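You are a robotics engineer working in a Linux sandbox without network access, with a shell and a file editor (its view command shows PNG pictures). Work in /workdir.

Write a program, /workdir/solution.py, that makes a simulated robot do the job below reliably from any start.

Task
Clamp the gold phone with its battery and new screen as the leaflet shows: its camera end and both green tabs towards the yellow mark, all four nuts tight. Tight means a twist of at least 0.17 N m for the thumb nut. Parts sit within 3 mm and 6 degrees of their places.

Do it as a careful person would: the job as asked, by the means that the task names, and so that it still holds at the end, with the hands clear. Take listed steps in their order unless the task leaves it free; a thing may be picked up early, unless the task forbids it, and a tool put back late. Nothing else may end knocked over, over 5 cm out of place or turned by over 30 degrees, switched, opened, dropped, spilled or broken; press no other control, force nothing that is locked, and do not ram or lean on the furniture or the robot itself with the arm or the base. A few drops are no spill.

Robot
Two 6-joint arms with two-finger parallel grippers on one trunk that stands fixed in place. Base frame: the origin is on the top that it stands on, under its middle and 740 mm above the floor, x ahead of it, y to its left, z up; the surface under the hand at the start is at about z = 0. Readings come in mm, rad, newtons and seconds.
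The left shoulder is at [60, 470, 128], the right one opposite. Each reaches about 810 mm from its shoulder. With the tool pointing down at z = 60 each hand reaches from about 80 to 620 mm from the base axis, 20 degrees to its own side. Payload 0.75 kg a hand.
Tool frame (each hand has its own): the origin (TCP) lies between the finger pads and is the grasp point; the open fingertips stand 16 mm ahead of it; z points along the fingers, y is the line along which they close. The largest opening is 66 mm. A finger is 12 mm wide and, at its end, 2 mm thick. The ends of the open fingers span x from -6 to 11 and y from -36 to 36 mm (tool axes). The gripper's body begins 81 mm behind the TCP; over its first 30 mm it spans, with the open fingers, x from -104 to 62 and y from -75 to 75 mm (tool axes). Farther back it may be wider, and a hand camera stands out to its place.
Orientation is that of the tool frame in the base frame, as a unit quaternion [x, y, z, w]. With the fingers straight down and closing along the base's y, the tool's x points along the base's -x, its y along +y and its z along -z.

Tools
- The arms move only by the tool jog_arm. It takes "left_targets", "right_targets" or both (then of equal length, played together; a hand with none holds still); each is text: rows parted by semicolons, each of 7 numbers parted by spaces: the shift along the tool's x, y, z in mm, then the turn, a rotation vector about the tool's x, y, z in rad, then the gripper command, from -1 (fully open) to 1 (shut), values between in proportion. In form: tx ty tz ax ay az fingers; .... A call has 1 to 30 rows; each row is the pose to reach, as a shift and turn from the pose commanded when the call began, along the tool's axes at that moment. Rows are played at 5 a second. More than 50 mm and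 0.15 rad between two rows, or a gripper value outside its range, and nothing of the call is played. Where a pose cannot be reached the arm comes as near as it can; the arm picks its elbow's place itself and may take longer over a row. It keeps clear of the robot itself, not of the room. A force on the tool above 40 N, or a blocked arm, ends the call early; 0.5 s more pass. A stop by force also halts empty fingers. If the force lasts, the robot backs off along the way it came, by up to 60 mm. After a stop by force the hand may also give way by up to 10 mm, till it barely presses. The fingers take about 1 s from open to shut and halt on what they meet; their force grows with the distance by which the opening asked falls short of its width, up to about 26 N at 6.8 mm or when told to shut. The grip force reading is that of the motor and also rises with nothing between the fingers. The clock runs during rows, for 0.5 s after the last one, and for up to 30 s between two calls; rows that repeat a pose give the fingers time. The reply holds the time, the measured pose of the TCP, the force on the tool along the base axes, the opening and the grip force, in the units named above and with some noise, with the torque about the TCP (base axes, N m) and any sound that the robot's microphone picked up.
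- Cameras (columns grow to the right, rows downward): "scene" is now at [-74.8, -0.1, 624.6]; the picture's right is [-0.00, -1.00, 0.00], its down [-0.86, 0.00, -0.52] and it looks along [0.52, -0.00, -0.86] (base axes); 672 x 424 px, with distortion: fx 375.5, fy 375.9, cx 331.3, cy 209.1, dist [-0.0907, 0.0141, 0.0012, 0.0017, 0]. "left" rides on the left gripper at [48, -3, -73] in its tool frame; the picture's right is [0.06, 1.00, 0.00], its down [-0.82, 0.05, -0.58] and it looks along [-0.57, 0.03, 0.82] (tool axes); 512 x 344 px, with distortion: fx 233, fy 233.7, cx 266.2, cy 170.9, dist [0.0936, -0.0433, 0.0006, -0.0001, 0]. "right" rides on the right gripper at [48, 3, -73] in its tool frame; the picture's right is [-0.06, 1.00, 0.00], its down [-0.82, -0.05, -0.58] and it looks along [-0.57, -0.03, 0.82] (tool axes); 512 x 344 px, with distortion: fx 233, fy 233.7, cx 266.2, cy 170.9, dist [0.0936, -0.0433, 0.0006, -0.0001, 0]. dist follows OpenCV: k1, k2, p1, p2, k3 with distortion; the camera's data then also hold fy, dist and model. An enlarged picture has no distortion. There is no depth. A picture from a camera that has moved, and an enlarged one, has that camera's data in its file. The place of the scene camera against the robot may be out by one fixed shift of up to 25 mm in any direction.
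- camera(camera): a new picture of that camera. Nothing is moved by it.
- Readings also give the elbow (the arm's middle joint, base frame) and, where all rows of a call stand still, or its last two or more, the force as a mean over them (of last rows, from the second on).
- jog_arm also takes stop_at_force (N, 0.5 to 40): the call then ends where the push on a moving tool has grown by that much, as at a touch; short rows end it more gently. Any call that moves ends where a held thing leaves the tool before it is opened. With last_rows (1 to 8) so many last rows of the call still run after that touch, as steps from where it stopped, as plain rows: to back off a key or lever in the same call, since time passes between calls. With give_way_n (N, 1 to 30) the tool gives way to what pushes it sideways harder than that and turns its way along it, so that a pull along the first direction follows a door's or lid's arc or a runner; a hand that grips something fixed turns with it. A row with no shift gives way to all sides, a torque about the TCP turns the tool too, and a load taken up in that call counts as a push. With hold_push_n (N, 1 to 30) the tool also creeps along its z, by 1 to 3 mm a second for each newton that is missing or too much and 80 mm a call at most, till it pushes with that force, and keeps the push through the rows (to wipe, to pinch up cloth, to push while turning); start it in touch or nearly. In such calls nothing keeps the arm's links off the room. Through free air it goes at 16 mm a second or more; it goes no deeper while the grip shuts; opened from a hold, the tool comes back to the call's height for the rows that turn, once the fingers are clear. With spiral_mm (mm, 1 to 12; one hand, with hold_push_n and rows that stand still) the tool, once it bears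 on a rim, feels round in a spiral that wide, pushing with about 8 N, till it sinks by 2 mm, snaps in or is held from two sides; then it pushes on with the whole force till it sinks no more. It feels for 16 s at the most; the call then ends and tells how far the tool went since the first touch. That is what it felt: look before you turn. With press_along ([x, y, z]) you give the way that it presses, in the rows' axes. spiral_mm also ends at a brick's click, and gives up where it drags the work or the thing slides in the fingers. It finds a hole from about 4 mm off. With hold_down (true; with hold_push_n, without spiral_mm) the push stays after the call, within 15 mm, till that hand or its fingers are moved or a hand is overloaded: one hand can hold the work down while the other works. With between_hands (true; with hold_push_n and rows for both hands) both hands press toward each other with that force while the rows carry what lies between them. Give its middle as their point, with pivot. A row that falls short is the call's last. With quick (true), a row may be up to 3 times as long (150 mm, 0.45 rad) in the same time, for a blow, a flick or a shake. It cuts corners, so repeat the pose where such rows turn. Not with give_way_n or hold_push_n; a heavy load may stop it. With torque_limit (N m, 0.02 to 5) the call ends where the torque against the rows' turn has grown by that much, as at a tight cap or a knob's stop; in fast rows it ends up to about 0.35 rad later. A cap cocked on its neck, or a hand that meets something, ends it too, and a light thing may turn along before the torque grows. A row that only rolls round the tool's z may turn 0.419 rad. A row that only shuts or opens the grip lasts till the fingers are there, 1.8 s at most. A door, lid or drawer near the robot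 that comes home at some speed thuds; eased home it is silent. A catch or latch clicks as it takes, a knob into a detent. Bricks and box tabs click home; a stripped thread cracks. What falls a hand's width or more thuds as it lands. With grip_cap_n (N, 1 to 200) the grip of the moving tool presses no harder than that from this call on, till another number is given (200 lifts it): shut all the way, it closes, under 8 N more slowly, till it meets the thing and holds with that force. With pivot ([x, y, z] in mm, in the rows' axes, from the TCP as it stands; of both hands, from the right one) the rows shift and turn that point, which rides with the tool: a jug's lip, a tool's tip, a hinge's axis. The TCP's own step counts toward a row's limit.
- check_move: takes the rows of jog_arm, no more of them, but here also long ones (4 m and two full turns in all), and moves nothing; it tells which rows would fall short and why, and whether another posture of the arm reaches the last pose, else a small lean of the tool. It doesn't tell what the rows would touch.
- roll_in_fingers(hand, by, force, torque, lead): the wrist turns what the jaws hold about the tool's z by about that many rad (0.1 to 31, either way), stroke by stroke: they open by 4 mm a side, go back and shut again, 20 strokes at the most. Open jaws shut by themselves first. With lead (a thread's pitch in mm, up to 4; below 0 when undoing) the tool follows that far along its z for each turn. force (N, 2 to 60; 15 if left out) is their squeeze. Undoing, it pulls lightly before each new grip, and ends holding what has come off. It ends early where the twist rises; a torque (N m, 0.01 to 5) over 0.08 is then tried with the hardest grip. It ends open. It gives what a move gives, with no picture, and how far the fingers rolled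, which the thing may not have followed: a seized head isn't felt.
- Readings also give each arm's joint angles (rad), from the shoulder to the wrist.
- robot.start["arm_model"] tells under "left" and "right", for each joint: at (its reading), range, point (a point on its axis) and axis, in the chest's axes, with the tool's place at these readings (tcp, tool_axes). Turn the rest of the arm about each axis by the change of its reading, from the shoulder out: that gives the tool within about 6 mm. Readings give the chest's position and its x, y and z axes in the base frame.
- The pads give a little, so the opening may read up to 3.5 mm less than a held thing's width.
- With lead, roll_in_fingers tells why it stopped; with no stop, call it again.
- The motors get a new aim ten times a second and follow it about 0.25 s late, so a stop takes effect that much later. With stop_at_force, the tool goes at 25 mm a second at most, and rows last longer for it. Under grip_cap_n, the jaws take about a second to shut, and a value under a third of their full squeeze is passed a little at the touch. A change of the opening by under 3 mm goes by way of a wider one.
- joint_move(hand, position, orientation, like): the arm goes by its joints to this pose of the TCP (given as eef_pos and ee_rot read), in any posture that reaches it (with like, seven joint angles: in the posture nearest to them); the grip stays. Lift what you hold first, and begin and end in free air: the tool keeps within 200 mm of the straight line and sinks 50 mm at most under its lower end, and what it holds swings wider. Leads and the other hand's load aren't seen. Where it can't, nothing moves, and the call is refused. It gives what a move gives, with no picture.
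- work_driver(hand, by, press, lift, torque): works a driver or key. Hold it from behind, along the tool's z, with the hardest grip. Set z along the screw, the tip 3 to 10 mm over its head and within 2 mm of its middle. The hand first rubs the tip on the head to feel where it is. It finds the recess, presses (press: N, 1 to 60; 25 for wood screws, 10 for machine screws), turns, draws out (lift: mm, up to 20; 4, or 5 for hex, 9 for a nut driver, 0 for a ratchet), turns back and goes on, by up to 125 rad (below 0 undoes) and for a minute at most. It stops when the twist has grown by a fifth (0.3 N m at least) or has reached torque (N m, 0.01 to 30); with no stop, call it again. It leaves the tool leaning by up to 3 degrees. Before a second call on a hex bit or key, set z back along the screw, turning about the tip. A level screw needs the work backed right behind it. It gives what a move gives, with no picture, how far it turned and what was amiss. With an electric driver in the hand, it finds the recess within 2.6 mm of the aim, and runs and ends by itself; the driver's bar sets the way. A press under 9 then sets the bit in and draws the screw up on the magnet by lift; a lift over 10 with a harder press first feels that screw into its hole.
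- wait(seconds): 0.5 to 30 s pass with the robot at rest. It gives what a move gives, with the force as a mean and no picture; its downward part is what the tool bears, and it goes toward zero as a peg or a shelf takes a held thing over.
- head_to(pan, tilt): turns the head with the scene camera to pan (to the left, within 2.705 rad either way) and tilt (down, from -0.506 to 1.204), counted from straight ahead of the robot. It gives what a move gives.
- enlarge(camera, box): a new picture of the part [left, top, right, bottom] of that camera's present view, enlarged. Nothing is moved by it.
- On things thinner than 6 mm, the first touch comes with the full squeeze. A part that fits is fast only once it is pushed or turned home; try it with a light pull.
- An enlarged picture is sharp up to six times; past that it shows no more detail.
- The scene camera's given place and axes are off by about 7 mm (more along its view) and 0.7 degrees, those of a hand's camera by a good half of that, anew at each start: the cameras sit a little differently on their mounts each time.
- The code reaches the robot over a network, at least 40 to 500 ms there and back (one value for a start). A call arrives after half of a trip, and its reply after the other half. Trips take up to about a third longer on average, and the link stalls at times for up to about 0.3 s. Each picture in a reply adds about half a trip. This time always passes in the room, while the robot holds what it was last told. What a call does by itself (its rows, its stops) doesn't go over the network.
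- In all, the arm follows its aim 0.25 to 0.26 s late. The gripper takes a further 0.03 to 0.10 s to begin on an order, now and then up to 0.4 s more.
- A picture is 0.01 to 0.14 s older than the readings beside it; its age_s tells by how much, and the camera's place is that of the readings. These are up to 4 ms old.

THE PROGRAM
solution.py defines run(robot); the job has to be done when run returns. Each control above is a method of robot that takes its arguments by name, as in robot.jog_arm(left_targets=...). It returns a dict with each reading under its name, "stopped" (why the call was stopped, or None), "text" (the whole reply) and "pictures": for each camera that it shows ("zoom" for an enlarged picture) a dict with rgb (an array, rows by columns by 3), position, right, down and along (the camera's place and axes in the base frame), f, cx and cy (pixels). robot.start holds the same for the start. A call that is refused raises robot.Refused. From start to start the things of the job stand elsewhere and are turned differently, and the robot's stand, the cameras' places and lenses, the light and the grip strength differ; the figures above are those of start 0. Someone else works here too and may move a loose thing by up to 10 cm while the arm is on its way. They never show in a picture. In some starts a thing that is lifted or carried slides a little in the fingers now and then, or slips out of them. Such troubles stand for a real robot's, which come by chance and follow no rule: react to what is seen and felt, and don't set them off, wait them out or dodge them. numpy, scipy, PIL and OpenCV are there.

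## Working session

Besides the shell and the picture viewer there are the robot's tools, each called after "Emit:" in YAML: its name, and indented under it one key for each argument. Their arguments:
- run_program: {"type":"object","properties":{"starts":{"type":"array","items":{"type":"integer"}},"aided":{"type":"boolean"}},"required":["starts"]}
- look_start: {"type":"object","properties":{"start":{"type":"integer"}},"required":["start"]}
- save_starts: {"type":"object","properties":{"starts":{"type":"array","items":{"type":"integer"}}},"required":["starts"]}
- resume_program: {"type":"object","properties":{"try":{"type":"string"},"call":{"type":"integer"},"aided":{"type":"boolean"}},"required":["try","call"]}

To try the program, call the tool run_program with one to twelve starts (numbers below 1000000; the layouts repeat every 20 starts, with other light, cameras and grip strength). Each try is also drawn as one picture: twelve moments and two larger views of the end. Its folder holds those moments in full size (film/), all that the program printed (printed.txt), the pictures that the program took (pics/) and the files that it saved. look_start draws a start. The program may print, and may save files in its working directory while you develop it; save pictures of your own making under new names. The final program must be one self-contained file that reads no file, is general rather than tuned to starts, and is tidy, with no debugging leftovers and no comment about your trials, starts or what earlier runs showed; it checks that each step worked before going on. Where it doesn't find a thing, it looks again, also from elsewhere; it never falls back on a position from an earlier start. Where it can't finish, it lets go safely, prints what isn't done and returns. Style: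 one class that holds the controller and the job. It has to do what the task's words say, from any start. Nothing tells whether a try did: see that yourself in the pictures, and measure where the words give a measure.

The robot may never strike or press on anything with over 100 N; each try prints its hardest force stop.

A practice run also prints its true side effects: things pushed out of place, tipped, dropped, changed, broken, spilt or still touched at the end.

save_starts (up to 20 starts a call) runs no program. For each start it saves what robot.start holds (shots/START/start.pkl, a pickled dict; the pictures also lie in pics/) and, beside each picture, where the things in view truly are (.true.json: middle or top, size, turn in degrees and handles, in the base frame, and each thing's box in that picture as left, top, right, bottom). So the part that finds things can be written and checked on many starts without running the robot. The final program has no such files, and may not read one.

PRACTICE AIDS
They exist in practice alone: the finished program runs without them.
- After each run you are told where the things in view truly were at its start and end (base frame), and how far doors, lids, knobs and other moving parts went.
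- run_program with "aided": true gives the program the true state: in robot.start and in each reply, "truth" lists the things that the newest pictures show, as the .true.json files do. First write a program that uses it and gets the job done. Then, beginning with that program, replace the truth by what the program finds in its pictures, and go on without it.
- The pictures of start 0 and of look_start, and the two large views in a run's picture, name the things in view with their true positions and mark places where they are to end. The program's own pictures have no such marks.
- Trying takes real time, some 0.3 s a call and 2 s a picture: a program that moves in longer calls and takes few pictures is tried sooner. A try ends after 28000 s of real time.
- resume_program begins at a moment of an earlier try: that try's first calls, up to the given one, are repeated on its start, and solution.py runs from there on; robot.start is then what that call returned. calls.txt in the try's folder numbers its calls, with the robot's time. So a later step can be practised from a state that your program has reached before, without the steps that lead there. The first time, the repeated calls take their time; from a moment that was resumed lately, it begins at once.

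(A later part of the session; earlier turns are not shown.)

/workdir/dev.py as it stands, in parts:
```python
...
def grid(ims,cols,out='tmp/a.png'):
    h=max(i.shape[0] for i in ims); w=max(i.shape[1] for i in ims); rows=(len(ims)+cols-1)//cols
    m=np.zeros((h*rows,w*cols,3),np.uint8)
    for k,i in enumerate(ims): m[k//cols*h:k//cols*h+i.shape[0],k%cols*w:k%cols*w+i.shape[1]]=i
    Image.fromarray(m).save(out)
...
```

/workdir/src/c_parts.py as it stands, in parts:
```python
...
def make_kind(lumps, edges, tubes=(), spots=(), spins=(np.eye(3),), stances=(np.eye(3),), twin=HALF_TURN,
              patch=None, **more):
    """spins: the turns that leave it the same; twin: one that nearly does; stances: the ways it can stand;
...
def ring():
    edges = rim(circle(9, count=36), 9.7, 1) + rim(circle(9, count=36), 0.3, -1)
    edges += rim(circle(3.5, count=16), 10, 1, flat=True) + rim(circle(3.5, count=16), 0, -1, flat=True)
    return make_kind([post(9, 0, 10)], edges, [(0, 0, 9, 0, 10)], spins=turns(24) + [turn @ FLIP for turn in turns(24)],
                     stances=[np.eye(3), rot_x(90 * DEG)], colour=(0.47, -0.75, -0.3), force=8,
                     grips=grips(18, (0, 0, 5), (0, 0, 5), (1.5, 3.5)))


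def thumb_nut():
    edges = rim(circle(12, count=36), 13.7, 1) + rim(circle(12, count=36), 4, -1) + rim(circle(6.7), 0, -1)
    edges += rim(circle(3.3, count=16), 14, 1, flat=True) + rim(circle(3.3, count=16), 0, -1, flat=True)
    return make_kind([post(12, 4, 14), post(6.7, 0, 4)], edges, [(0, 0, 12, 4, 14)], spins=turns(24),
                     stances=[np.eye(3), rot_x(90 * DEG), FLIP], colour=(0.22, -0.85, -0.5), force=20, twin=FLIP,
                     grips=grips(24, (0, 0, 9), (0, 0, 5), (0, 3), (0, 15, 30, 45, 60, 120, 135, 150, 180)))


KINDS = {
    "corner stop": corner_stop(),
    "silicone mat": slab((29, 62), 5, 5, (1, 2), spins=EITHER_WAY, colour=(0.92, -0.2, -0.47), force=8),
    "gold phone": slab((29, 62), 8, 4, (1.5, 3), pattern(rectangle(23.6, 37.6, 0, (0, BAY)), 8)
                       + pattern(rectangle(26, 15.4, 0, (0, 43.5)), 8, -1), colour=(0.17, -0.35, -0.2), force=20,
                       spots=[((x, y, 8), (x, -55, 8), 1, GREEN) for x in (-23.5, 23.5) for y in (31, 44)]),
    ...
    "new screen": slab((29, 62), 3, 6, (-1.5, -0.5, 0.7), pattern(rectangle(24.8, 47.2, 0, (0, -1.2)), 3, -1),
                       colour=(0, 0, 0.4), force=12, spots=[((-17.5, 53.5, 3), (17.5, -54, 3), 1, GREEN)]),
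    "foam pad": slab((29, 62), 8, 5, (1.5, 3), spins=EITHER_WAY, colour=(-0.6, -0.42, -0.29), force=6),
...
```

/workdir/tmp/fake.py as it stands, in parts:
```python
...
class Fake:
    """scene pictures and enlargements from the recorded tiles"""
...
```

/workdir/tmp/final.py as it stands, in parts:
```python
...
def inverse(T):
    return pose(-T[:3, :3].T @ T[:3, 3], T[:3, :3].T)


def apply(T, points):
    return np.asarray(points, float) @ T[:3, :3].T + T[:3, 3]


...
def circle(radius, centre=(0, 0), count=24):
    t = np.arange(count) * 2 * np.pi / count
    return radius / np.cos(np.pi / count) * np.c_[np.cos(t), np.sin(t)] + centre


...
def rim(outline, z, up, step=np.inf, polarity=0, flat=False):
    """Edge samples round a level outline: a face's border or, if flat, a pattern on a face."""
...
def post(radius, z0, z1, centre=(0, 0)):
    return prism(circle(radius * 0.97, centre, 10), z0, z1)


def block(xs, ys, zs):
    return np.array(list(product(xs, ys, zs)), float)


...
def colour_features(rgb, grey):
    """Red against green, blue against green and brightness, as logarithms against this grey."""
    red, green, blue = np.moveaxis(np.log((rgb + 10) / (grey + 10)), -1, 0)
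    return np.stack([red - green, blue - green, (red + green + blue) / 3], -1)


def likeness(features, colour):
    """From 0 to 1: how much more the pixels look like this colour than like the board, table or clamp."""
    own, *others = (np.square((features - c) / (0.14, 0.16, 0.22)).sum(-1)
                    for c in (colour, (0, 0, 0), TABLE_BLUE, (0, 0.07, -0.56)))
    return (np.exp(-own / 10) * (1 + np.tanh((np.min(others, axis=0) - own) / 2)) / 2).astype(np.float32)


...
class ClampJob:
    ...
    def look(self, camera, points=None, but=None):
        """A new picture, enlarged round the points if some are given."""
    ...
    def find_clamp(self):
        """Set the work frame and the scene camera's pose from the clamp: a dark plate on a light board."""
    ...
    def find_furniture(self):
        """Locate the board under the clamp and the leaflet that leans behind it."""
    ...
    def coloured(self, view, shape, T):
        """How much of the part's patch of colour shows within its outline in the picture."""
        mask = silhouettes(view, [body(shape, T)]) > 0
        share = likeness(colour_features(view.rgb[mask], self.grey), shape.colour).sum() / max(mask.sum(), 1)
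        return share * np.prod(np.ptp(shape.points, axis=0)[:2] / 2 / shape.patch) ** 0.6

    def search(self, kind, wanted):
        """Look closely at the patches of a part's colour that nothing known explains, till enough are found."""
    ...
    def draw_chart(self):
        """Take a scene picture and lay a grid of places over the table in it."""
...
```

```bash
cd /workdir && cat src/e_control.py src/f_survey.py
```

```text
# ---------------------------------------------------------------- the job

CELL = 3.0


class Setback(Exception):
    """Something did not go as planned; the step is begun again from a new look."""


def pace(length):
    """The share of a way, this many full steps long, done at each row; it eases in and out."""
    rows = np.arange(int(np.ceil(length + 1.5)) if length > 0.05 else 1)
    speeds = np.minimum(1, np.minimum(rows + 0.6, rows[::-1] + 0.4) / 1.6)
    return np.cumsum(speeds) / speeds.sum()


def trimmed(T, shift):
    """The tool pose with its fingertips shifted; sideways by the wrist alone, which has the least play."""
    x, y, z = shift @ T[:3, :3]
    return T @ pose((0, 0, z - HAND_LENGTH), rot(np.array([-y, x, 0]) / (HAND_LENGTH + TIP))) @ pose((0, 0, HAND_LENGTH))


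def steps_between(T, other, step):
    change = deviation(T, other)
    return max(np.linalg.norm(change[:3]) / step, np.linalg.norm(change[3:]) / 0.125)


class ClampJob:
    def __init__(self, robot):
        self.robot, self.reading = robot, robot.start
        self.origin = np.eye(4)
        self.offsets = {hand: np.zeros(6) for hand in HANDS}
        self.mount = dict(CAMERA_MOUNT)
        self.command = {hand: self.joints(hand) for hand in HANDS}
        self.trim = np.zeros(3)
        self.opening = {hand: MAX_GAP for hand in HANDS}
        self.parked = set()
        self.clamp = np.eye(4)
        self.scene = self.chart = self.grey = self.hold = None
        self.sightings, self.furniture, self.board, self.parts = [], [], [], []

    # ------------------------------------------------------------ moving an arm

    def call(self, name, **arguments):
        reply = getattr(self.robot, name)(**arguments)
        if "left_eef_pos" in reply:
            self.reading = reply
        return reply

    def joints(self, hand):
        """The joint readings, refined by the finer reading of the tool's pose."""
        q = np.array(self.reading[f"{hand}_joint angles"], float)[[0, 1, 3, 4, 5, 6]]
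        read = pose(self.reading[f"{hand}_eef_pos"], Rotation.from_quat(self.reading[f"{hand}_ee_rot"]).as_matrix())
        T, weight = forward(hand, q), np.repeat([10, 1500], 3)
        slopes = np.array([deviation(T, forward(hand, q + nudge * 1e-5)) * weight for nudge in np.eye(6)]) / 1e-5
        return q + np.linalg.solve(slopes @ slopes.T + 1e6 * np.eye(6), slopes @ (deviation(T, read) * weight))

    def tool(self, hand, q=None):
        """Where the tool truly is, now or at these joint readings."""
        return self.origin @ forward(hand, (self.joints(hand) if q is None else q) + self.offsets[hand])

    def angles(self, hand, T):
        """The joint readings that put the tool at this pose; None if the arm can't take it."""
        q = solve_joints(hand, inverse(self.origin) @ T)
        if q is not None and (JOINT_LOW < q).all() and (q < JOINT_HIGH).all():
            return q - self.offsets[hand]
        return None

    def near(self, hand, T, reach=604.0):
        return self.origin @ within_reach(hand, inverse(self.origin) @ T, reach)

    def send(self, hand, commands, **options):
        """Play joint commands as rows; False if the robot stopped early."""
        rows, before = [], self.command[hand]
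        for q in commands:
            count = int(steps_between(forward(hand, before), forward(hand, q), 41) / 1.17) + 1
            rows += list(np.linspace(before, q, count + 1)[1:])
            before = q
        self.parked.discard(hand)
        for first in range(0, len(rows), 30):
            start, batch = inverse(forward(hand, self.command[hand])), rows[first:first + 30]
            grip = 1 - 2 * self.opening[hand] / MAX_GAP
            text = ";".join(" ".join(f"{value:.6f}" for value in (*untwist(start @ forward(hand, q)), grip))
                            for q in batch)
            self.command[hand] = batch[-1]
            if self.call("jog_arm", **{f"{hand}_targets": text}, **options)["stopped"]:
                self.command[hand] = self.joints(hand)
                return False
        return True

    def lead(self, hand, path, rest=True):
        """Lead the joints along a path of readings, commanding each ahead by its sag and play."""
        before, way, commands = self.joints(hand), np.zeros(6), []
        for q in path:
            moves = abs(q - before) > np.where(way == 0, (2.5e-3, 1e-3, 1e-3, 3e-4, 3e-4, 3e-3), 3e-4)
            way, before = np.where(moves, np.sign(q - before), way), np.where(moves, q, before)
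            sag, play = sag_and_play(before)
            commands.append(before - sag + way * play)
        if not self.send(hand, commands + [commands[-1], before - sag] * rest):
            raise Setback(self.reading["stopped"])

    def straight(self, hand, start, target, step=36):
        change = deviation(start, target)
        return [self.angles(hand, self.near(hand, displaced(start, change * share)))
                for share in pace(steps_between(start, target, step))]

    def glide(self, hand, *targets, step=36, rest=True):
        """Move the tool in straight lines through the targets, by at most step mm a row."""
        poses = [self.tool(hand)] + [trimmed(target, self.trim) for target in targets]
        path = [q for start, end in zip(poses, poses[1:]) for q in self.straight(hand, start, end, step)]
        if any(q is None for q in path):
            raise Setback("a pose is out of reach")
        self.lead(hand, path, rest)

    def miss(self, hand, target):
        """How far the fingertips lie from where the target has them."""
        return apply(self.tool(hand), PAD) - apply(target, PAD)

    def settle(self, hand, target, sideways, upright, tries=6):
        """Come down onto the target again and again, aiming better, until within these distances of it."""
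        for attempt in range(tries):
            self.glide(hand, *[raised(target, 4)] * (attempt > 0), target, step=4)
            miss, patience = self.miss(hand, target), 1 + attempt / tries
            if np.hypot(*miss[:2]) < sideways * patience and abs(miss[2]) < upright * patience:
                return True
            self.trim = np.clip(self.trim - miss * (0.8 if attempt < 2 else 0.5), -6, 6)
        return False

    def set_fingers(self, hand, opening, **options):
        self.opening[hand] = min(opening, MAX_GAP)
        self.send(hand, [self.command[hand]] * 2, **options)

    def joint_move(self, hand, q):
        T = forward(hand, q)
        self.call("joint_move", hand=hand, position=T[:3, 3].tolist(), like=np.insert(q, 2, 0).tolist(),
                  orientation=Rotation.from_matrix(T[:3, :3]).as_quat().tolist())
        self.command[hand] = q

    def hand_bodies(self, hand, T, opening=None):
        gap = self.reading[f"{hand}_finger_gap"] if opening is None else opening
        return [body(fingers(round(gap)), T), body(PALM, T)]

    def ground(self):
        """What a loose part may rest on."""
        return self.board + [body(CLAMP, self.clamp)] + [body(part.shape, part.pose) for part in self.parts if part.step]

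    def obstacles(self, but=None):
        held = self.hold and self.hold.part
        return self.furniture + self.board + [body(CLAMP, self.clamp)] * bool(self.board) + [
            body(part.shape, part.pose) for part in self.parts if part is not but and part is not held]

    def route(self, hand, target, margin):
        """A path to the target that rises, swings over what is in the way and comes down again."""
        start, obstacles = self.tool(hand), self.obstacles()

        def free(q):
            T = self.tool(hand, q)
            moving = self.hand_bodies(hand, T)
            moving += [body(self.hold.part.shape, T @ self.hold.pose)] if self.hold else []
            return all(min(piece.low[2], clearance(piece, obstacles, margin)) >= margin for piece in moving)

        for rise, pull in product((0, 20, 45, 75, 110, 160), (0, 0.3, 0.6)):
            top = max(start[2, 3], target[2, 3]) + rise
            over = [self.near(hand, raised(T, top - T[2, 3]), 603) for T in (start, target)]
            ends = [self.angles(hand, T) for T in over]
            if any(q is None for q in ends):
                continue
            bend = pull * np.array([0, -1, 1, 0, 0, 0])
            curve = [ends[0] + (ends[1] - ends[0]) * t + bend * 4 * t * (1 - t) for t in np.linspace(0, 1, 25)]
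            poses = [forward(hand, q) for q in curve]
            done = np.cumsum([0] + [steps_between(a, b, 36) + 1e-6 for a, b in zip(poses, poses[1:])])
            swing_over = [np.array([np.interp(share * done[-1], done, joint) for joint in np.transpose(curve)])
                          for share in pace(done[-1])]
            path = self.straight(hand, start, over[0]) + swing_over + self.straight(hand, over[1], target)
            if all(q is not None for q in path) and all(free(q) for q in curve):
                return path
        return None

    def travel(self, hand, target, margin=14):
        other = HANDS[hand == "left"]
        if other not in self.parked:
            self.park(other)
        path, self.trim = self.route(hand, target, margin), np.zeros(3)
        if path is None:
            raise Setback("there is no free way")
        self.lead(hand, path)

    def park(self, hand):
        """Move a hand aside, out of the scene camera's and the other hand's way."""
        q = solve_joints(hand, pose(SHOULDER[hand] + (270, 0, 130), pointing_down()))
        path = self.route(hand, self.tool(hand, q), 25) if self.board else None
        if path is not None:
            self.lead(hand, path)
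        self.joint_move(hand, q)
        self.parked.add(hand)

    # ------------------------------------------------------------ looking

    def look(self, camera, points=None, but=None):
        """A new picture, enlarged round the points if some are given."""
        blockers = self.obstacles(but)
        if camera == "scene":
            place = self.scene.camera
        else:
            place = self.tool(camera) @ self.mount[camera]
            blockers += self.hand_bodies(camera, self.tool(camera))[:1]
            if self.hold and self.hold.part is not but:
                blockers.append(body(self.hold.part.shape, self.tool(camera) @ self.hold.pose))
        if points is not None:
            lens = self.scene if camera == "scene" else make_view(self.robot.start["pictures"][camera], place)
            pixels = project(lens, points).clip(0, lens.size - 1)
            low, high = pixels.min(0), pixels.max(0)
            half = lens.size / 2 * max(((high - low) / lens.size).max(), 1 / 6)
            if half[0] < 0.4 * lens.size[0]:
                middle = np.clip((low + high) / 2, half + 1, lens.size - half - 2)
                box = np.r_[middle - half, middle + half].round().astype(int).tolist()
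                return make_view(self.call("enlarge", camera=camera, box=box)["pictures"]["zoom"], place, blockers)
        return make_view(self.call("camera", camera=camera)["pictures"][camera], place, blockers)

    def find_clamp(self):
        """Set the work frame and the scene camera's pose from the clamp: a dark plate on a light board."""
        picture = self.call("camera", camera="scene")["pictures"]["scene"]
        self.scene = view = make_view(picture, stated_pose(picture))
        places = level_grid(range(160, 650, 5), range(-400, 400, 5), PLATE_TOP)
        brightness = sample(view.image.max(2), project(view, places))
        darkness = cv2.blur(brightness, (64, 64)) - cv2.GaussianBlur(brightness, (0, 0), 10)
        slack = (30, 30, 25, 0.02, 0.02, 0.1)
        for place, _ in peaks(darkness, places, 90, 4):
            close = self.look("scene", place + block((-130, 130), (-130, 130), (0, 60)))
            fit = locate(close, CLAMP, [pose(place * (1, 1, 0), turn) for turn in turns(120)], 50, 4, slack, 8)
            if fit.merit > 0.6:
                heading = np.arctan2(fit.pose[1, 0], fit.pose[0, 0])
                self.origin = inverse(pose(fit.pose[:3, 3] * (1, 1, 0), rot_z(heading)))
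                view.camera = inverse(fit.pose) @ view.camera
                return True
        return False

    def find_furniture(self):
        """Locate the board under the clamp and the leaflet that leans behind it."""
        view, ahead = self.scene, self.origin[:3, :3]
        board = locate(view, BOARD, [pose(turn=rot_z(a * DEG)) for a in range(-9, 10, 3)], 24, 1.5,
                       (30, 30, 1, 0.002, 0.002, 0.05))
        trials = [pose(ahead @ (160, 0, 4), ahead @ rot_z((a - 90) * DEG) @ rot_x(60 * DEG)) for a in (-6, 0, 6)]
        leaflet = locate(view, LEAFLET, trials, 30, 1.5, (30, 30, 2, 0.05, 0.05, 0.1))
        self.board = [body(BOARD, board.pose)]
        self.furniture = [body(LEAFLET, leaflet.pose)] + [body(shape, self.origin) for shape in TRUNK]
        return board.score > 0.4

    def viewpoints(self, hand, count):
        """Tool poses, as unlike as can be, from which the hand's camera sees the clamp."""
        obstacles, options = self.obstacles(), []
        for turn, lean, tip in product(turns(12), (-35, -10, 15, 35), (-25, 0, 25)):
            T = pose((0, 0, 30), turn @ pointing_down(0, lean * DEG) @ rot_x(tip * DEG)) @ pose((25, 0, -130))
            q = self.angles(hand, T)
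            if (q is not None and q[2] > 0.5 and q[4] > 0.5 and abs(q[5]) < 2.4
                    and all(clearance(piece, obstacles, 45) >= 45 for piece in self.hand_bodies(hand, T))):
                options.append((T, q * (2, 2, 1.5, 1, 1, 0.6)))
        chosen = [min(options, key=lambda option: option[0][2, 2] + abs(option[1][5]))]
        while len(chosen) < count:
            chosen.append(max(options, key=lambda option: min(np.linalg.norm(option[1] - q) for _, q in chosen)))
        return [T for T, _ in chosen[:1] + sorted(chosen[1:], key=lambda option: option[1][5])]

    def calibrate(self, hand):
        """Look at the clamp and the fingertips from several sides to find the arm's and camera's errors."""
        seen = 0
        for T in self.viewpoints(hand, 7):
            self.travel(hand, T, 40)
            view, tool = self.look(hand), self.tool(hand)
            view.blockers = self.hand_bodies(hand, tool, MAX_GAP - 8)[:1]
            trials = [pose((0, 0, z), rot_z(a * DEG)) for z in (-20, 0, 20) for a in (-8, -4, 0, 4, 8)]
            clamp = locate(view, CLAMP, trials, 30 if seen else 75, 4, (30, 30, 30, 0.1, 0.1, 0.1))
            view.blockers = []
            tips = locate(view, fingers(MAX_GAP), [tool], 20, 2, (6, 6, 6, 0.005, 0.005, 0.005))
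            for fit, on_clamp in ((clamp, True), (tips, False)):
                if fit.score > 0.5:
                    spread = np.linalg.inv(fit.information + 1e-3 * np.eye(6)) + np.diag([0.25] * 3 + [1.5e-3] * 3) ** 2
                    self.sightings.append(Record(
                        hand=hand, q=self.joints(hand), on_clamp=on_clamp, seen=inverse(fit.pose) @ view.camera,
                        axes=fit.pose[:3, :3].T, weight=np.linalg.cholesky(np.linalg.inv(spread)).T))
            seen += clamp.score > 0.5
            self.solve_errors()
        return seen >= 4

    def solve_errors(self):
        """Fit the base's place, the joints' offsets and the cameras' mounts to all sightings."""
        expected = np.r_[40, 40, 1.2, 0.04, ([0.02, 0.015, 0.015, 0.04, 0.04, 0.04] + [4] * 3 + [0.008] * 3) * 2]
        start = pose(self.origin[:3, 3] * (1, 1, 0), self.origin[:3, :3])

        def residuals(x):
            self.origin = start @ pose(x[:3], rot_z(x[3]))
            for hand, errors in zip(HANDS, x[4:].reshape(2, 12)):
                self.offsets[hand], self.mount[hand] = errors[:6], displaced(CAMERA_MOUNT[hand], errors[6:])
            rows = [x / expected]
            for s in self.sightings:
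                camera = self.tool(s.hand, s.q) @ self.mount[s.hand] if s.on_clamp else self.mount[s.hand]
                rows.append(s.weight @ deviation(np.eye(4), s.seen @ inverse(camera), s.axes))
            return np.concatenate(rows)

        residuals(least_squares(residuals, np.zeros(len(expected)), x_scale=expected, loss="soft_l1", f_scale=2).x)
        self.furniture[1:] = [body(shape, self.origin) for shape in TRUNK]

    # ------------------------------------------------------------ finding the parts

    def rested(self, shape, T, eye):
        """The pose slid along the line of sight until the part rests on what is under it."""
        ground = self.ground()
        for _ in range(3):
            ray = apply(T, shape.middle) - eye
            T = pose(ray / ray[2] * (30 - height_above(apply(raised(T, 30), shape.points), ground))) @ T
        return T

    def identify(self, view, shape, place, headings):
        """The best fit of a part that stands or leans, in any of its ways, at about this place."""
        scale, eye, small = magnification(view, place), view.camera[:3, 3], shape.radius < 30
        stances = [(stance, 0.02 if small else 0.1, 0.03 * (k > 0)) for k, stance in enumerate(shape.stances)]
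        stances += ([(rot_x(a * DEG), 0.3, 0.1) for a in (25, 55, -25, 150)] if small else
                    [(rot(np.array(lean) * DEG), 0.1, 0) for lean in ((9, 0, 0), (-9, 0, 0), (0, 12, 0), (0, -12, 0))])
        fits = []
        for stance, tilt, doubt in stances:
            middle = apply(self.rested(shape, pose(place, stance) @ pose(-shape.middle), eye), shape.middle)
            trials = [pose(middle, rot_z(heading) @ stance) @ pose(-shape.middle)
                      for heading in ([0] if shape.round and abs(stance[2, 2]) > 0.99 else headings)]
            fit = locate(view, shape, trials, 16 * scale, max(2, scale),
                         (20, 20, 2 if small else 8, tilt, tilt, 0.2))
            if small:
                fit = fit_shape([view], shape, self.rested(shape, fit.pose, eye), (3, 2), (9, 9, 0.5, tilt, tilt, 0.2))
            fit.merit -= doubt
            fits.append(fit)
            if fit.merit > 0.7:
                break
        return max(fits, key=lambda fit: fit.merit)

    def coloured(self, view, shape, T):
        """How much of the part's patch of colour shows within its outline in the picture."""
        mask = silhouettes(view, [body(shape, T)]) > 0
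        share = likeness(colour_features(view.rgb[mask], self.grey), shape.colour).sum() / max(mask.sum(), 1)
        return share * np.prod(np.ptp(shape.points, axis=0)[:2] / 2 / shape.patch) ** 0.6

    def search(self, kind, wanted):
        """Look closely at the patches of a part's colour that nothing known explains, till enough are found."""
        shape, view, chart = KINDS[kind], self.scene, self.chart
        alike, untried, doubtful = likeness(chart.features, shape.colour), chart.table.copy(), []

        def accept(fit):
            self.parts.append(Record(kind=kind, shape=shape, pose=fit.pose, step=None))

        while wanted > 0 and len(doubtful) < 7:
            known = silhouettes(view, self.furniture + [body(part.shape, part.pose) for part in self.parts])
            seen = sample(alike * (1 - cv2.dilate(known, np.ones((3, 3)))), chart.pixels) * untried
            cell, heading = best_patch(seen, shape.patch, CELL)
            place, reach = chart.places[cell], shape.radius + 16
            headings = np.arange(0, 360, 10 if shape.radius < 30 else 4) * DEG
            if max(shape.patch) > 30:
                headings = headings[abs(np.sin(headings - heading)) < 0.3]
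            close = self.look("scene", place + block((-reach, reach), (-reach, reach), (-15, 15)))
            fit = self.identify(close, shape, place, headings)
            fit.merit *= 0.12 < self.coloured(close, shape, fit.pose) < 1.3
            if fit.merit > 0.58:
                accept(fit)
                wanted -= 1
            else:
                untried &= np.linalg.norm(chart.places - place, axis=-1) > min(shape.patch) + 6
                doubtful.append(fit)
        for fit in sorted(doubtful, key=lambda fit: -fit.merit):
            taken = any(np.linalg.norm((part.pose - fit.pose)[:3, 3]) < 20 for part in self.parts)
            if wanted > 0 and fit.merit > 0.45 and not taken:
                accept(fit)
                wanted -= 1

    def draw_chart(self):
        """Take a scene picture and lay a grid of places over the table in it."""
        self.scene = view = self.look("scene")
        board = level_grid(range(-130, 130, 8), range(-370, 400, 8), 8)
        self.grey = np.median(sample(view.rgb, project(view, board)).reshape(-1, 3), axis=0)
        x, y = self.origin[:2, 3]
        places = level_grid(np.arange(x - 60, x + 780, CELL), np.arange(y - 630, y + 630, CELL), 15)
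        pixels, features = project(view, places), colour_features(view.rgb, self.grey)
        blue = np.linalg.norm((sample(features, pixels) - TABLE_BLUE) * (1, 1, 0.3), axis=-1) < 0.13
        blue = cv2.morphologyEx(np.uint8(blue & inside(view, pixels)), cv2.MORPH_OPEN, np.ones((9, 9)))
        table = cv2.fillConvexPoly(np.zeros_like(blue), cv2.convexHull(cv2.findNonZero(blue)), 1)
        self.chart = Record(places=places, pixels=pixels, features=features, table=table > 0)

    def survey(self):
        """With the hands aside, check that all is where it was and find what is not."""
        for hand in sorted(set(HANDS) - self.parked):
            self.park(hand)
        self.draw_chart()
        self.parts = [part for part in self.parts if part.step or self.still_there(part)]
        for kind in sorted(KINDS, key=lambda kind: -max(KINDS[kind].patch)):
            wanted = sum(step.kind == kind for step in STEPS) - sum(part.kind == kind for part in self.parts)
            if wanted:
                self.search(kind, wanted)

    def still_there(self, part):
        return self.coloured(self.scene, part.shape, part.pose) > 0.1
```

```bash
cd /workdir && cat dev.py tmp/fake.py tmp/s1.py tmp/s4.py src/wrap.py src/exp3.py
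```

```text
import sys, json, glob, pickle
from PIL import Image
import os,time
os.system('cat /workdir/src/[a-h]_*.py > /workdir/tmp/final.py')
exec(compile(open('/workdir/tmp/final.py').read(),'/workdir/tmp/final.py','exec'))
np.set_printoptions(precision=2,suppress=True,linewidth=200)
def loadpic(f):
    p=json.load(open(f[:-4]+'.json')); p['rgb']=np.array(Image.open(f).convert('RGB')); return p
def load(f):
    p=loadpic(f); return make_view(p,stated_pose(p))
def draw(v,items,s=1,reach=2,crop=None):
    im=cv2.resize(v.rgb.clip(0,255).astype(np.uint8),None,fx=s,fy=s,interpolation=cv2.INTER_CUBIC)
    for shape,T in items:
        E=visible_edges(v,shape,T)
        if len(E)==0: continue
        tg,n,w=match_edges(v,E,T,reach); px=project(v,apply(T,E[:,:3])); r=((tg-px)*n).sum(1)
        for p,ri,wi in zip(px,r,w): cv2.circle(im,tuple(int(round(x)) for x in (p+.5)*s-.5),1 if s>1 else 0,(0,255,0) if abs(ri)<1 and wi>.3 else (255,0,0),-1)
    return im
def grid(ims,cols,out='tmp/a.png'):
    h=max(i.shape[0] for i in ims); w=max(i.shape[1] for i in ims); rows=(len(ims)+cols-1)//cols
    m=np.zeros((h*rows,w*cols,3),np.uint8)
    for k,i in enumerate(ims): m[k//cols*h:k//cols*h+i.shape[0],k%cols*w:k%cols*w+i.shape[1]]=i
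    Image.fromarray(m).save(out)
def geofit(maker,G,data,keys,reaches=(5,4,3,2.5,2,2)):
    from scipy.spatial import cKDTree
    G=dict(G)
    for reach in reaches:
        A=np.eye(len(keys))*1.0; B=np.zeros(len(keys))
        for d in data:
            kw=d[3] if len(d)>3 else {}
            sh=maker(**G,**kw); shp=[maker(**dict(G,**{k:G[k]+1e-3}),**kw) for k in keys]
            v=d[0]; T=d[1]=fit_shape([v],sh,d[1],(reach,reach),d[2]).pose
            E=visible_edges(v,sh,T); tg,n,w=match_edges(v,E,T,reach); px=project(v,apply(T,E[:,:3])); r=((tg-px)*n).sum(1); W=w/(1+(r/(.4*reach))**2)**2
            Jg=[]
            for s in shp:
                E2=visible_edges(v,s,T); dd,i=cKDTree(E2[:,:6]).query(E[:,:6])
                Jg.append(np.where(dd<.01,((project(v,apply(T,E2[i,:3]))-px)*n).sum(1)*1e3,0))
            Jg=np.array(Jg).T
            J=np.stack([((project(v,apply(displaced(T,u*1e-3),E[:,:3]))-px)*n).sum(1)*1e3 for u in np.eye(6)],1)
            Jg=Jg-J@np.linalg.solve((J.T*W)@J+np.diag(1/np.square(d[2])),(J.T*W)@Jg)
            A+=(Jg.T*W)@Jg; B+=(Jg.T*W)@r
        for k,dx in zip(keys,np.linalg.solve(A,B)): G[k]+=dx
    print({k:round(float(G[k]),2) for k in keys})
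    return G

def readlog(d):
    L=[]; f=open(d+'/log.pkl','rb')
    while True:
        try: L.append(pickle.load(f))
        except EOFError: break
    fs=[x for x in sorted(glob.glob(d+'/pics/*.png'),key=lambda x:int(x.split('/')[-1].split('_')[0])) if not x.split('/')[-1].startswith('000_')]; k=0
    for n,a,r in L:
        for c,p in r.get('pictures',{}).items():
            if n=='start': p['file']=d+f'/pics/000_{c}.png'
            elif k<len(fs): p['file']=fs[k]; k+=1
    return L
def withrgb(r):
    r=dict(r); r['pictures']={c:dict(p,rgb=np.array(Image.open(p['file']).convert('RGB'))) for c,p in r.get('pictures',{}).items()}; return r
class EndOfLog(BaseException): pass
class Replay:
    class Refused(Exception): pass
    def __init__(s,d): s.L=readlog(d); s.start=withrgb(s.L[0][2]); s.n=0
    def __getattr__(s,name):
        def f(**k):
            s.n+=1
            if s.n>=len(s.L) or s.L[s.n][0]!=name: raise EndOfLog(s.n,name)
            if 'refused' in s.L[s.n][2]: raise s.Refused(s.L[s.n][2]['refused'])
            return withrgb(s.L[s.n][2])
        return f
exec(open('dev.py').read())
class Fake:
    """scene pictures and enlargements from the recorded tiles"""
    def __init__(s,d):
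        L=readlog(d); s.start=withrgb(L[0][2]); s.n=0
        s.scene=[withrgb(r) for n,a,r in L if n=='camera'][0]
        s.tiles=[r['pictures']['zoom'] for n,a,r in L if n=='enlarge']; s.cache={}
        s.truth=[r['truth'] for n,a,r in L if n=='camera' and 'truth' in r] or [s.start.get('truth',[])]; s.truth=s.truth[0]
        s.last=[r for n,a,r in L if n=='head_to'][0]
    def camera(s,camera): return s.scene
    def head_to(s,**k): return s.last
    def enlarge(s,camera,box):
        s.n+=1
        p=s.scene['pictures']['scene']; K=np.array([[p['f'],0,p['cx']],[0,p['fy'],p['cy']],[0,0,1]])
        c=cv2.undistortPoints(np.array([[[(box[0]+box[2])/2,(box[1]+box[3])/2]]],float),K,np.array(p['dist'],float))[0,0]
        f=p['f']*672/(box[2]-box[0]); q=dict(f=f,cx=336-c[0]*f,cy=212-c[1]*f)
        u,w=np.meshgrid((np.arange(672)-q['cx'])/f,(np.arange(424)-q['cy'])/f)
        v=make_view(p,np.eye(4)); out=sample(p['rgb'],project(v,np.stack([u,w,np.ones_like(u)],-1)*100)).copy(); best=np.full(u.shape,-1.)
        for t in s.tiles:
            x,y=u*t['f']+t['cx'],w*t['f']+t['cy']; m=np.minimum(np.minimum(x,671-x),np.minimum(y,423-y)); ok=(m>0)&(m>best)
            if ok.any():
                if t['file'] not in s.cache: s.cache[t['file']]=np.array(Image.open(t['file']).convert('RGB'))
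                im=s.cache[t['file']]; k=t['f']/f
                if k>1.4: im=cv2.GaussianBlur(im,(0,0),k*.35)
                out[ok]=sample(im,np.stack([x,y],-1))[ok]; best[ok]=m[ok]
        q['rgb']=out; return {'pictures':{'zoom':q}}
if __name__=='__main__' and len(sys.argv)>1 and sys.argv[1]=='tiles':
    F=Fake('runs/009_start3'); print({k:v for k,v in F.tiles[7].items()},F.truth[0])
    grid([F.scene['pictures']['scene']['rgb'],F.enlarge('scene',[380,120,604,261])['pictures']['zoom']['rgb']],2)
exec(open('tmp/fake.py').read())
N={'corner stop':'corner stop','silicone mat':'silicone mat','blue battery':'battery','gold phone body':'gold phone','new screen':'new screen','foam pad':'foam pad','pressure plate':'pressure plate','cross bar':'cross bar','buffer ring':'buffer ring','thumb nut':'thumb nut'}
_i=ClampJob.identify
def ident(s,v,sh,pl,r):
    f=_i(s,v,sh,pl,r); kind=[k for k in KINDS if KINDS[k] is sh][0]; c=s.coloured(v,sh,f.pose); seen.append((kind,v,f,c)); return f
ClampJob.identify=ident
ims=[]; COL={}
for k in map(int,sys.argv[1:]):
    seen=[]; F=Fake(glob.glob(f'runs/0*_start{k}/pics/039_zoom.png')[-1][:-18] if k>9 else f'runs/009_start{k}'); j=ClampJob(F); j.parked=set(HANDS); j.find_clamp(); j.find_furniture(); t=time.time(); j.survey()
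    print(k,len(j.parts),'zooms',len(seen),round(time.time()-t),' '.join(f"{n[:2]}{n.split()[-1][0]}:{f.merit:.2f}/{c:.2f}"+('' if any(p.pose is f.pose for p in j.parts) else 'X')+(f't{np.degrees(np.arccos(f.pose[2,2])):.0f}' if f.pose[2,2]<.997 else '') for n,v,f,c in seen if f.merit<.66))
    for n,v,f,c in seen:
        ok=any(p.pose is f.pose for p in j.parts)
        if ok:
            m=silhouettes(v,[body(KINDS[n],f.pose)])>0; ft=colour_features(v.rgb[m],j.grey); w=likeness(ft,KINDS[n].colour); COL.setdefault(n,[]).append(w@ft/w.sum())
        if .35<f.merit<.64 or (ok and f.pose[2,2]<.997 and KINDS[n].radius<30):
            im=draw(v,[(KINDS[n],f.pose)],2); u=(project(v,apply(f.pose,KINDS[n].middle))*2).astype(int); h=int(max(KINDS[n].radius*magnification(v,f.pose[:3,3])*2.2,70))
            im=cv2.resize(cv2.getRectSubPix(im,(2*h,2*h),(float(u[0]),float(u[1]))),(180,180),interpolation=cv2.INTER_AREA); cv2.putText(im,f'{k} {n[-4:]} {f.merit:.2f} {"" if ok else "X"}',(2,12),0,.45,(255,255,0)); ims.append(im)

if ims: grid(ims[:24],8,f'tmp/s{sys.argv[1]}.png')
exec(open('tmp/fake.py').read())
F=Fake('runs/009_start7'); j=ClampJob(F); j.find_clamp(); j.find_furniture(); j.draw_chart()
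known=silhouettes(j.scene,j.furniture); seen=sample(likeness(j.chart.features,KINDS['new screen'].colour)*(1-cv2.dilate(known,np.ones((3,3)))),j.chart.pixels)*j.chart.table
top=sample(j.scene.rgb,j.chart.pixels)*(0.4+0.6*j.chart.table[...,None]); top[...,0]=np.maximum(top[...,0],seen*400)
ims=[top.clip(0,255).astype(np.uint8).transpose(1,0,2)[::-1,::-1]]
def nut(R=12,H=13.7,z=4.3,hub=6.7,z0=0,hr=3.3,hb=4):
    return make_shape([post(R,z,H),post(hub,z0,z)],rim(circle(R,count=36),H,1)+rim(circle(R,count=36),z,-1)+rim(circle(hub),z0,-1)+rim(circle(hr,count=16),H,1,flat=True)+rim(circle(hb,count=16),z0,-1,flat=True),[(0,0,R,z,H)])
def ring(R=9,H=9.7,z=.3,hr=3.5):
    return make_shape([post(R,0,10)],rim(circle(R,count=36),H,1)+rim(circle(R,count=36),z,-1)+rim(circle(hr,count=16),H+.2,1,flat=True)+rim(circle(hr,count=16),z-.2,-1,flat=True),[(0,0,R,z,H)])
_i=ClampJob.identify
def ident(s,v,sh,pl,r):
    f=_i(s,v,sh,pl,r); S.append((v,f)); return f
ClampJob.identify=ident
for kind,mk,G,keys,ks in(('thumb nut',nut,dict(R=12,H=13.7,z=4.3,hub=6.7,z0=0,hr=3.3,hb=4),['R','z','hub','z0','hr','hb'],(1,3,4)),('buffer ring',ring,dict(R=9,H=9.7,z=.3,hr=3.5),['R','z','hr'],(2,3))):
    data=[]
    for k in ks:
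        S=[]; F=Fake(f'runs/009_start{k}'); j=ClampJob(F); j.find_clamp(); j.find_furniture(); j.draw_chart(); j.search('gold phone',1); j.search('buffer ring',4*(kind!='buffer ring')); n=len(j.parts); j.search(kind,4)
        data+=[[v,f.pose,(9,9,.5,.2,.2,.2) if f.pose[2,2]<.99 else (9,9,.5,.01,.01,.2)] for v,f in S if any(f.pose is p.pose for p in j.parts[n:])]
    G=geofit(mk,G,data,keys,(4,4,3,3,2,2))
    for d in data:
        if d[1][2,2]<.5:
            u=project(d[0],apply(d[1],(0,0,6)))*3; ims.append(cv2.getRectSubPix(draw(d[0],[(mk(**G),d[1])],3),(300,280),(float(u[0]),float(u[1])))); print(round(fit_shape([d[0]],mk(**G),d[1],(2,2),d[2]).score,2),np.degrees(np.arccos(d[1][2,2])).round(),end='; ')
grid(ims,3)


# ======== dev wrapper
import pickle, time, traceback
np.set_printoptions(precision=2, suppress=True, linewidth=200)
class Logged:
    def __init__(s, robot):
        s.r=robot; s.start=robot.start; s.Refused=robot.Refused; s.f=open('log.pkl','wb'); s.n=0; s.put(('start',{},robot.start))
    def put(s,e):
        r={k:v for k,v in e[2].items() if k!='pictures'}; r['pictures']={k:{a:b for a,b in p.items() if a!='rgb'} for k,p in e[2].get('pictures',{}).items()}
        pickle.dump((e[0],e[1],r),s.f); s.f.flush()
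    def __getattr__(s,name):
        def f(**k):
            try: r=getattr(s.r,name)(**k)
            except s.Refused as e:
                s.put((name,k,{'refused':str(e)})); raise
            s.n+=1; s.put((name,k,r)); return r
        return f
KINDS={}
def experiment(robot):
    j=ClampJob(robot); h='left'; D={}
    for k in HANDS: j.park(k)
    def go(T,w):
        q=solve_joints(h,T); j.send(h,[q+np.eye(6)[5]*x for x in w]+[q])
    for name,p,yaw,w in (('far',(625,470,95),0.0,[.025]),('far2',(625,470,95),0.9,[.025,-.025]),('mid',(330,80,130),0.3,[.025])):
        T=pose(p,pointing_down(yaw)); j.joint_move(h,solve_joints(h,raised(T,20))); go(T,w)
        for ax in ((0,2,4) if name!='far2' else (0,2)):
            for i in range(30):
                t=displaced(T,np.eye(6)[ax]*i*(-0.15 if ax==0 else 0.25 if ax==2 else 1e-3)*(2 if name=='mid' and ax<3 else 1)); go(t,w)
                D.setdefault((name,ax),[]).append((t,solve_joints(h,t),j.joints(h),j.reading['left_wrist_force'],j.reading['left_torque']))
    pickle.dump(D,open('D.pkl','wb'))
def run(robot):
    experiment(Logged(robot))
```

View /workdir/start0/pics/000_scene.png

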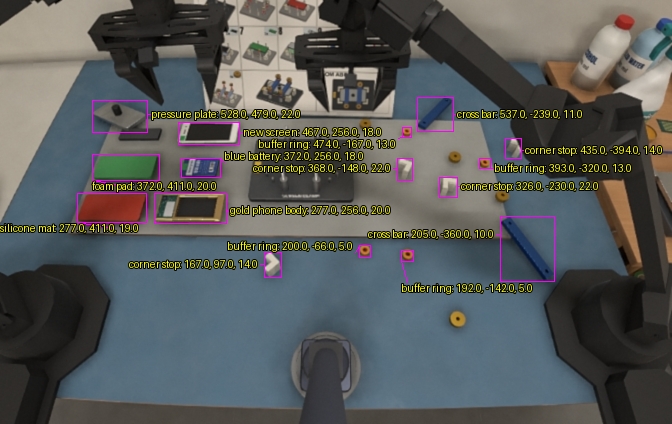

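```bash
cd /workdir && python3 - <<'E'
import re
s=open('src/c_parts.py').read()
s=s.replace("""    edges = rim(circle(9, count=36), 9.7, 1) + rim(circle(9, count=36), 0.3, -1)
    edges += rim(circle(3.5, count=16), 10, 1, flat=True) + rim(circle(3.5, count=16), 0, -1, flat=True)""","""    edges = rim(circle(8.9, count=36), 9.4, 1) + rim(circle(8.9, count=36), 0.6, -1)
    edges += rim(circle(3.4, count=16), 10, 1, flat=True) + rim(circle(3.4, count=16), 0, -1, flat=True)""")
s=s.replace("""rim(circle(12, count=36), 4, -1) + rim(circle(6.7), 0, -1)
    edges += rim(circle(3.3, count=16), 14, 1, flat=True) + rim(circle(3.3, count=16), 0, -1, flat=True)
    return make_kind([post(12, 4, 14), post(6.7, 0, 4)], edges, [(0, 0, 12, 4, 14)]""","""rim(circle(12, count=36), 4.7, -1) + rim(circle(6.7), 0.7, -1)
    edges += rim(circle(3.2, count=16), 13.7, 1, flat=True) + rim(circle(4.1, count=16), 0.7, -1, flat=True)
    return make_kind([post(12, 4.7, 14), post(6.7, 0, 4.7)], edges, [(0, 0, 12, 4.7, 13.7)]""")
open('src/c_parts.py','w').write(s)
E
cat > tmp/s5.py <<'E'
exec(open('tmp/fake.py').read())
ims=[]
for k in (7,9,0):
    F=Fake(f'runs/009_start{k}'); j=ClampJob(F); j.find_clamp(); j.find_furniture(); j.draw_chart()
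    print(j.grey,[(t['name'],t.get('middle',t.get('top'))) for t in F.truth if 'screen' in t['name']])
    t=[t for t in F.truth if 'screen' in t['name']][0]; p=apply(j.origin,t.get('middle',t.get('top')))
    v=j.look('scene',p+block((-90,90),(-90,90),(0,1))); ims.append(v.rgb.astype(np.uint8))
    ft=colour_features(v.rgb,j.grey); ims.append(np.uint8(255*likeness(ft,KINDS['new screen'].colour))[...,None].repeat(3,2))
    m=ft[...,2]>.15; print(np.percentile(ft[m],[10,50,90],axis=0), np.percentile(v.rgb[m],50,axis=0))
grid([cv2.resize(i,None,fx=.6,fy=.6) for i in ims],2)
E
python3 tmp/s5.py
```

```text
[161.42 154.89 142.77] [('new screen', None)]Traceback (most recent call last):
  File "/workdir/tmp/s5.py", line 6, in <module>
    t=[t for t in F.truth if 'screen' in t['name']][0]; p=apply(j.origin,t.get('middle',t.get('top')))
                                                          ~~~~~^^^^^^^^^^^^^^^^^^^^^^^^^^^^^^^^^^^^^^^
  File "/workdir/tmp/final.py", line 57, in apply
    return np.asarray(points, float) @ T[:3, :3].T + T[:3, 3]
           ~~~~~~~~~~~~~~~~~~~~~~~~~~^~~~~~~~~~~~~
ValueError: matmul: Input operand 0 does not have enough dimensions (has 0, gufunc core with signature (n?,k),(k,m?)->(n?,m?) requires 1)
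```

View /workdir/tmp/a.png

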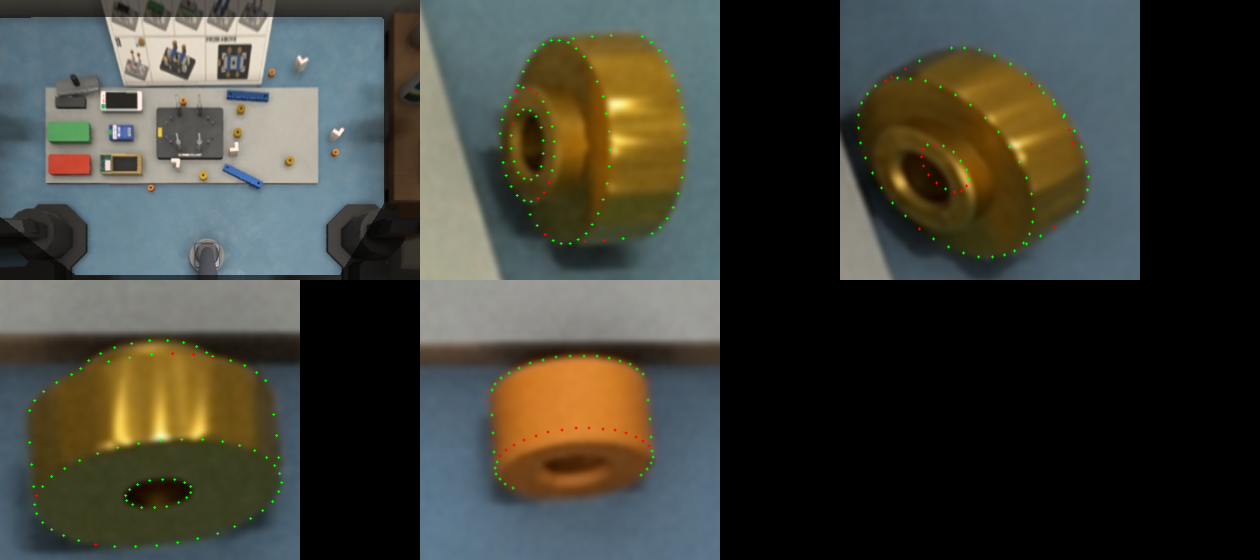

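```bash
cd /workdir && python3 - <<'E'
exec(open('tmp/fake.py').read())
F=Fake('runs/009_start7'); print([t for t in F.truth if 'screen' in t['name']])
E
```

```text
[{'name': 'new screen', 'centre': [467.0, 256.0, 18.0], 'size': [124.0, 58.0, 3.0], 'yaw': -90.0, 'tilt': 0, 'foot_top_z': [16.0, 19.0]}]
```

```bash
cd /workdir && sed -i "s/t.get('middle',t.get('top'))/t['centre']/g" tmp/s5.py && python3 tmp/s5.py
```

```text
[161.42 154.89 142.77] [('new screen', [467.0, 256.0, 18.0])]
[[-0.03 -0.01  0.19]
 [ 0.01 -0.    0.31]
 [ 0.02  0.06  0.43]] [223.81 215.21 198.66]
[142.9  129.94 112.34] [('new screen', [467.0, 256.0, 18.0])]
[[-0.02  0.01  0.21]
 [ 0.    0.02  0.36]
 [ 0.01  0.05  0.49]] [207.82 189.26 168.21]
[125.85 120.98 110.15] [('new screen', [467.0, 256.0, 18.0])]
[[-0.01  0.    0.19]
 [ 0.    0.02  0.32]
 [ 0.02  0.07  0.44]] [176.29 167.87 156.61]
```

View /workdir/tmp/a.png

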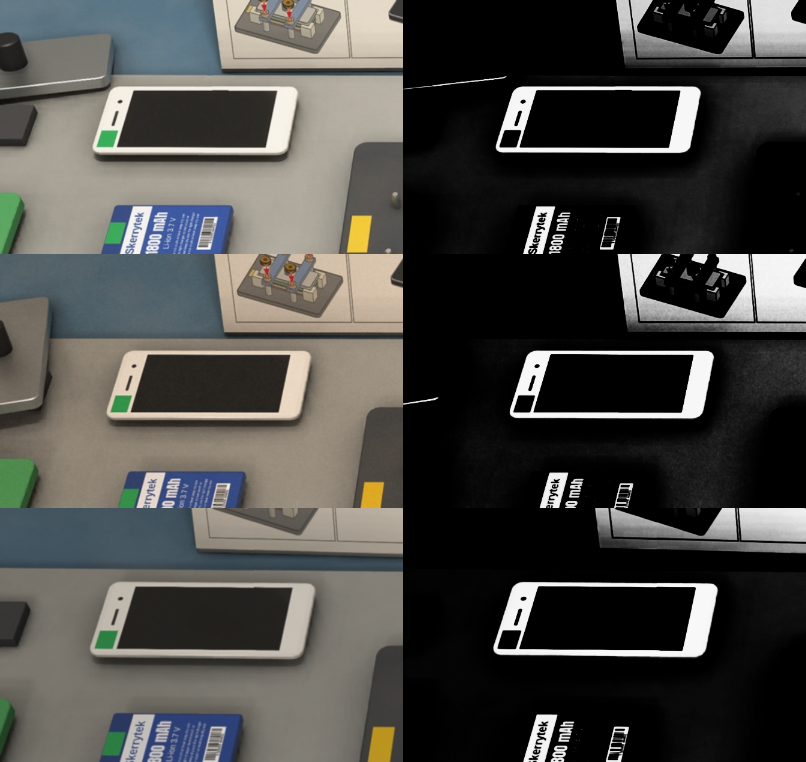

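```bash
cd /workdir && cat > tmp/s6.py <<'E'
exec(open('tmp/fake.py').read())
ims=[]
_i=ClampJob.identify
def ident(s,v,sh,pl,r):
    f=_i(s,v,sh,pl,r); print('  try',apply(inverse(s.origin),pl),np.degrees(r[[0,-1]]),round(f.merit,2),round(s.coloured(v,sh,f.pose),2)); return f
ClampJob.identify=ident
for k in (7,9):
    F=Fake(f'runs/009_start{k}'); j=ClampJob(F); j.find_clamp(); j.find_furniture(); j.draw_chart()
    j.search('new screen',1)
E
python3 tmp/s6.py
```

```text
  try [ 449.14 -217.63   15.  ] [ 76. 284.] 0.0 0.3
  try [ 449.82 -286.63   15.  ] [ 76. 284.] 0.04 0.25
  try [ 383.5  -254.27   15.  ] [  0. 356.] 0.0 0.27
  try [ 355.86 -188.54   15.  ] [ 76. 284.] 0.0 0.27
  try [ 296.82 -288.12   15.  ] [ 76. 284.] 0.2 0.19
  try [ 289.6  -162.18   15.  ] [116. 324.] 0.0 0.24
  try [ 412.56 -157.99   15.  ] [  0. 356.] 0.0 0.25
  try [ 434.1  -220.77   15.  ] [ 76. 284.] 0.0 0.27
  try [ 251.09 -223.02   15.  ] [  0. 356.] 0.0 0.21
  try [ 344.23 -190.4    15.  ] [ 76. 284.] 0.0 0.25
  try [ 251.5  -124.02   15.  ] [  0. 356.] 0.0 0.23
  try [ 436.79 -298.78   15.  ] [ 76. 284.] 0.16 0.2
  try [ 313.92 -265.28   15.  ] [  0. 356.] 0.0 0.19
  try [ 470.15 -208.92   15.  ] [  0. 356.] 0.0 0.25
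```

```bash
cd /workdir && python3 - <<'E'
s=open('src/c_parts.py').read()
s=s.replace("""colour=(0, 0, 0.4), force=12, spots=[((-17.5""","""colour=(0, 0, -1.15), patch=(25, 47), force=12, spots=[((-17.5""")
open('src/c_parts.py','w').write(s)
E
(python3 tmp/s1.py 0 1 2 3 4 > tmp/o1.txt &  python3 tmp/s1.py 5 6 7 8 9 > tmp/o2.txt; wait); cat tmp/o1.txt tmp/o2.txt
```

```text
0 20 zooms 20 11 
1 20 zooms 20 11 
2 20 zooms 21 13 prp:0.00/4.63Xt5 bur:0.59/0.66t92
3 20 zooms 23 18 cos:0.40/0.27Xt89 prp:0.00/4.52Xt5 bur:0.28/0.20X
4 20 zooms 21 14 thn:0.23/0.41Xt90
5 20 zooms 20 9 
6 20 zooms 22 16 prp:0.00/0.02Xt9 prp:0.28/1.19Xt12
7 20 zooms 20 7 
8 20 zooms 21 10 bur:0.26/0.24X
9 20 zooms 20 8 
```

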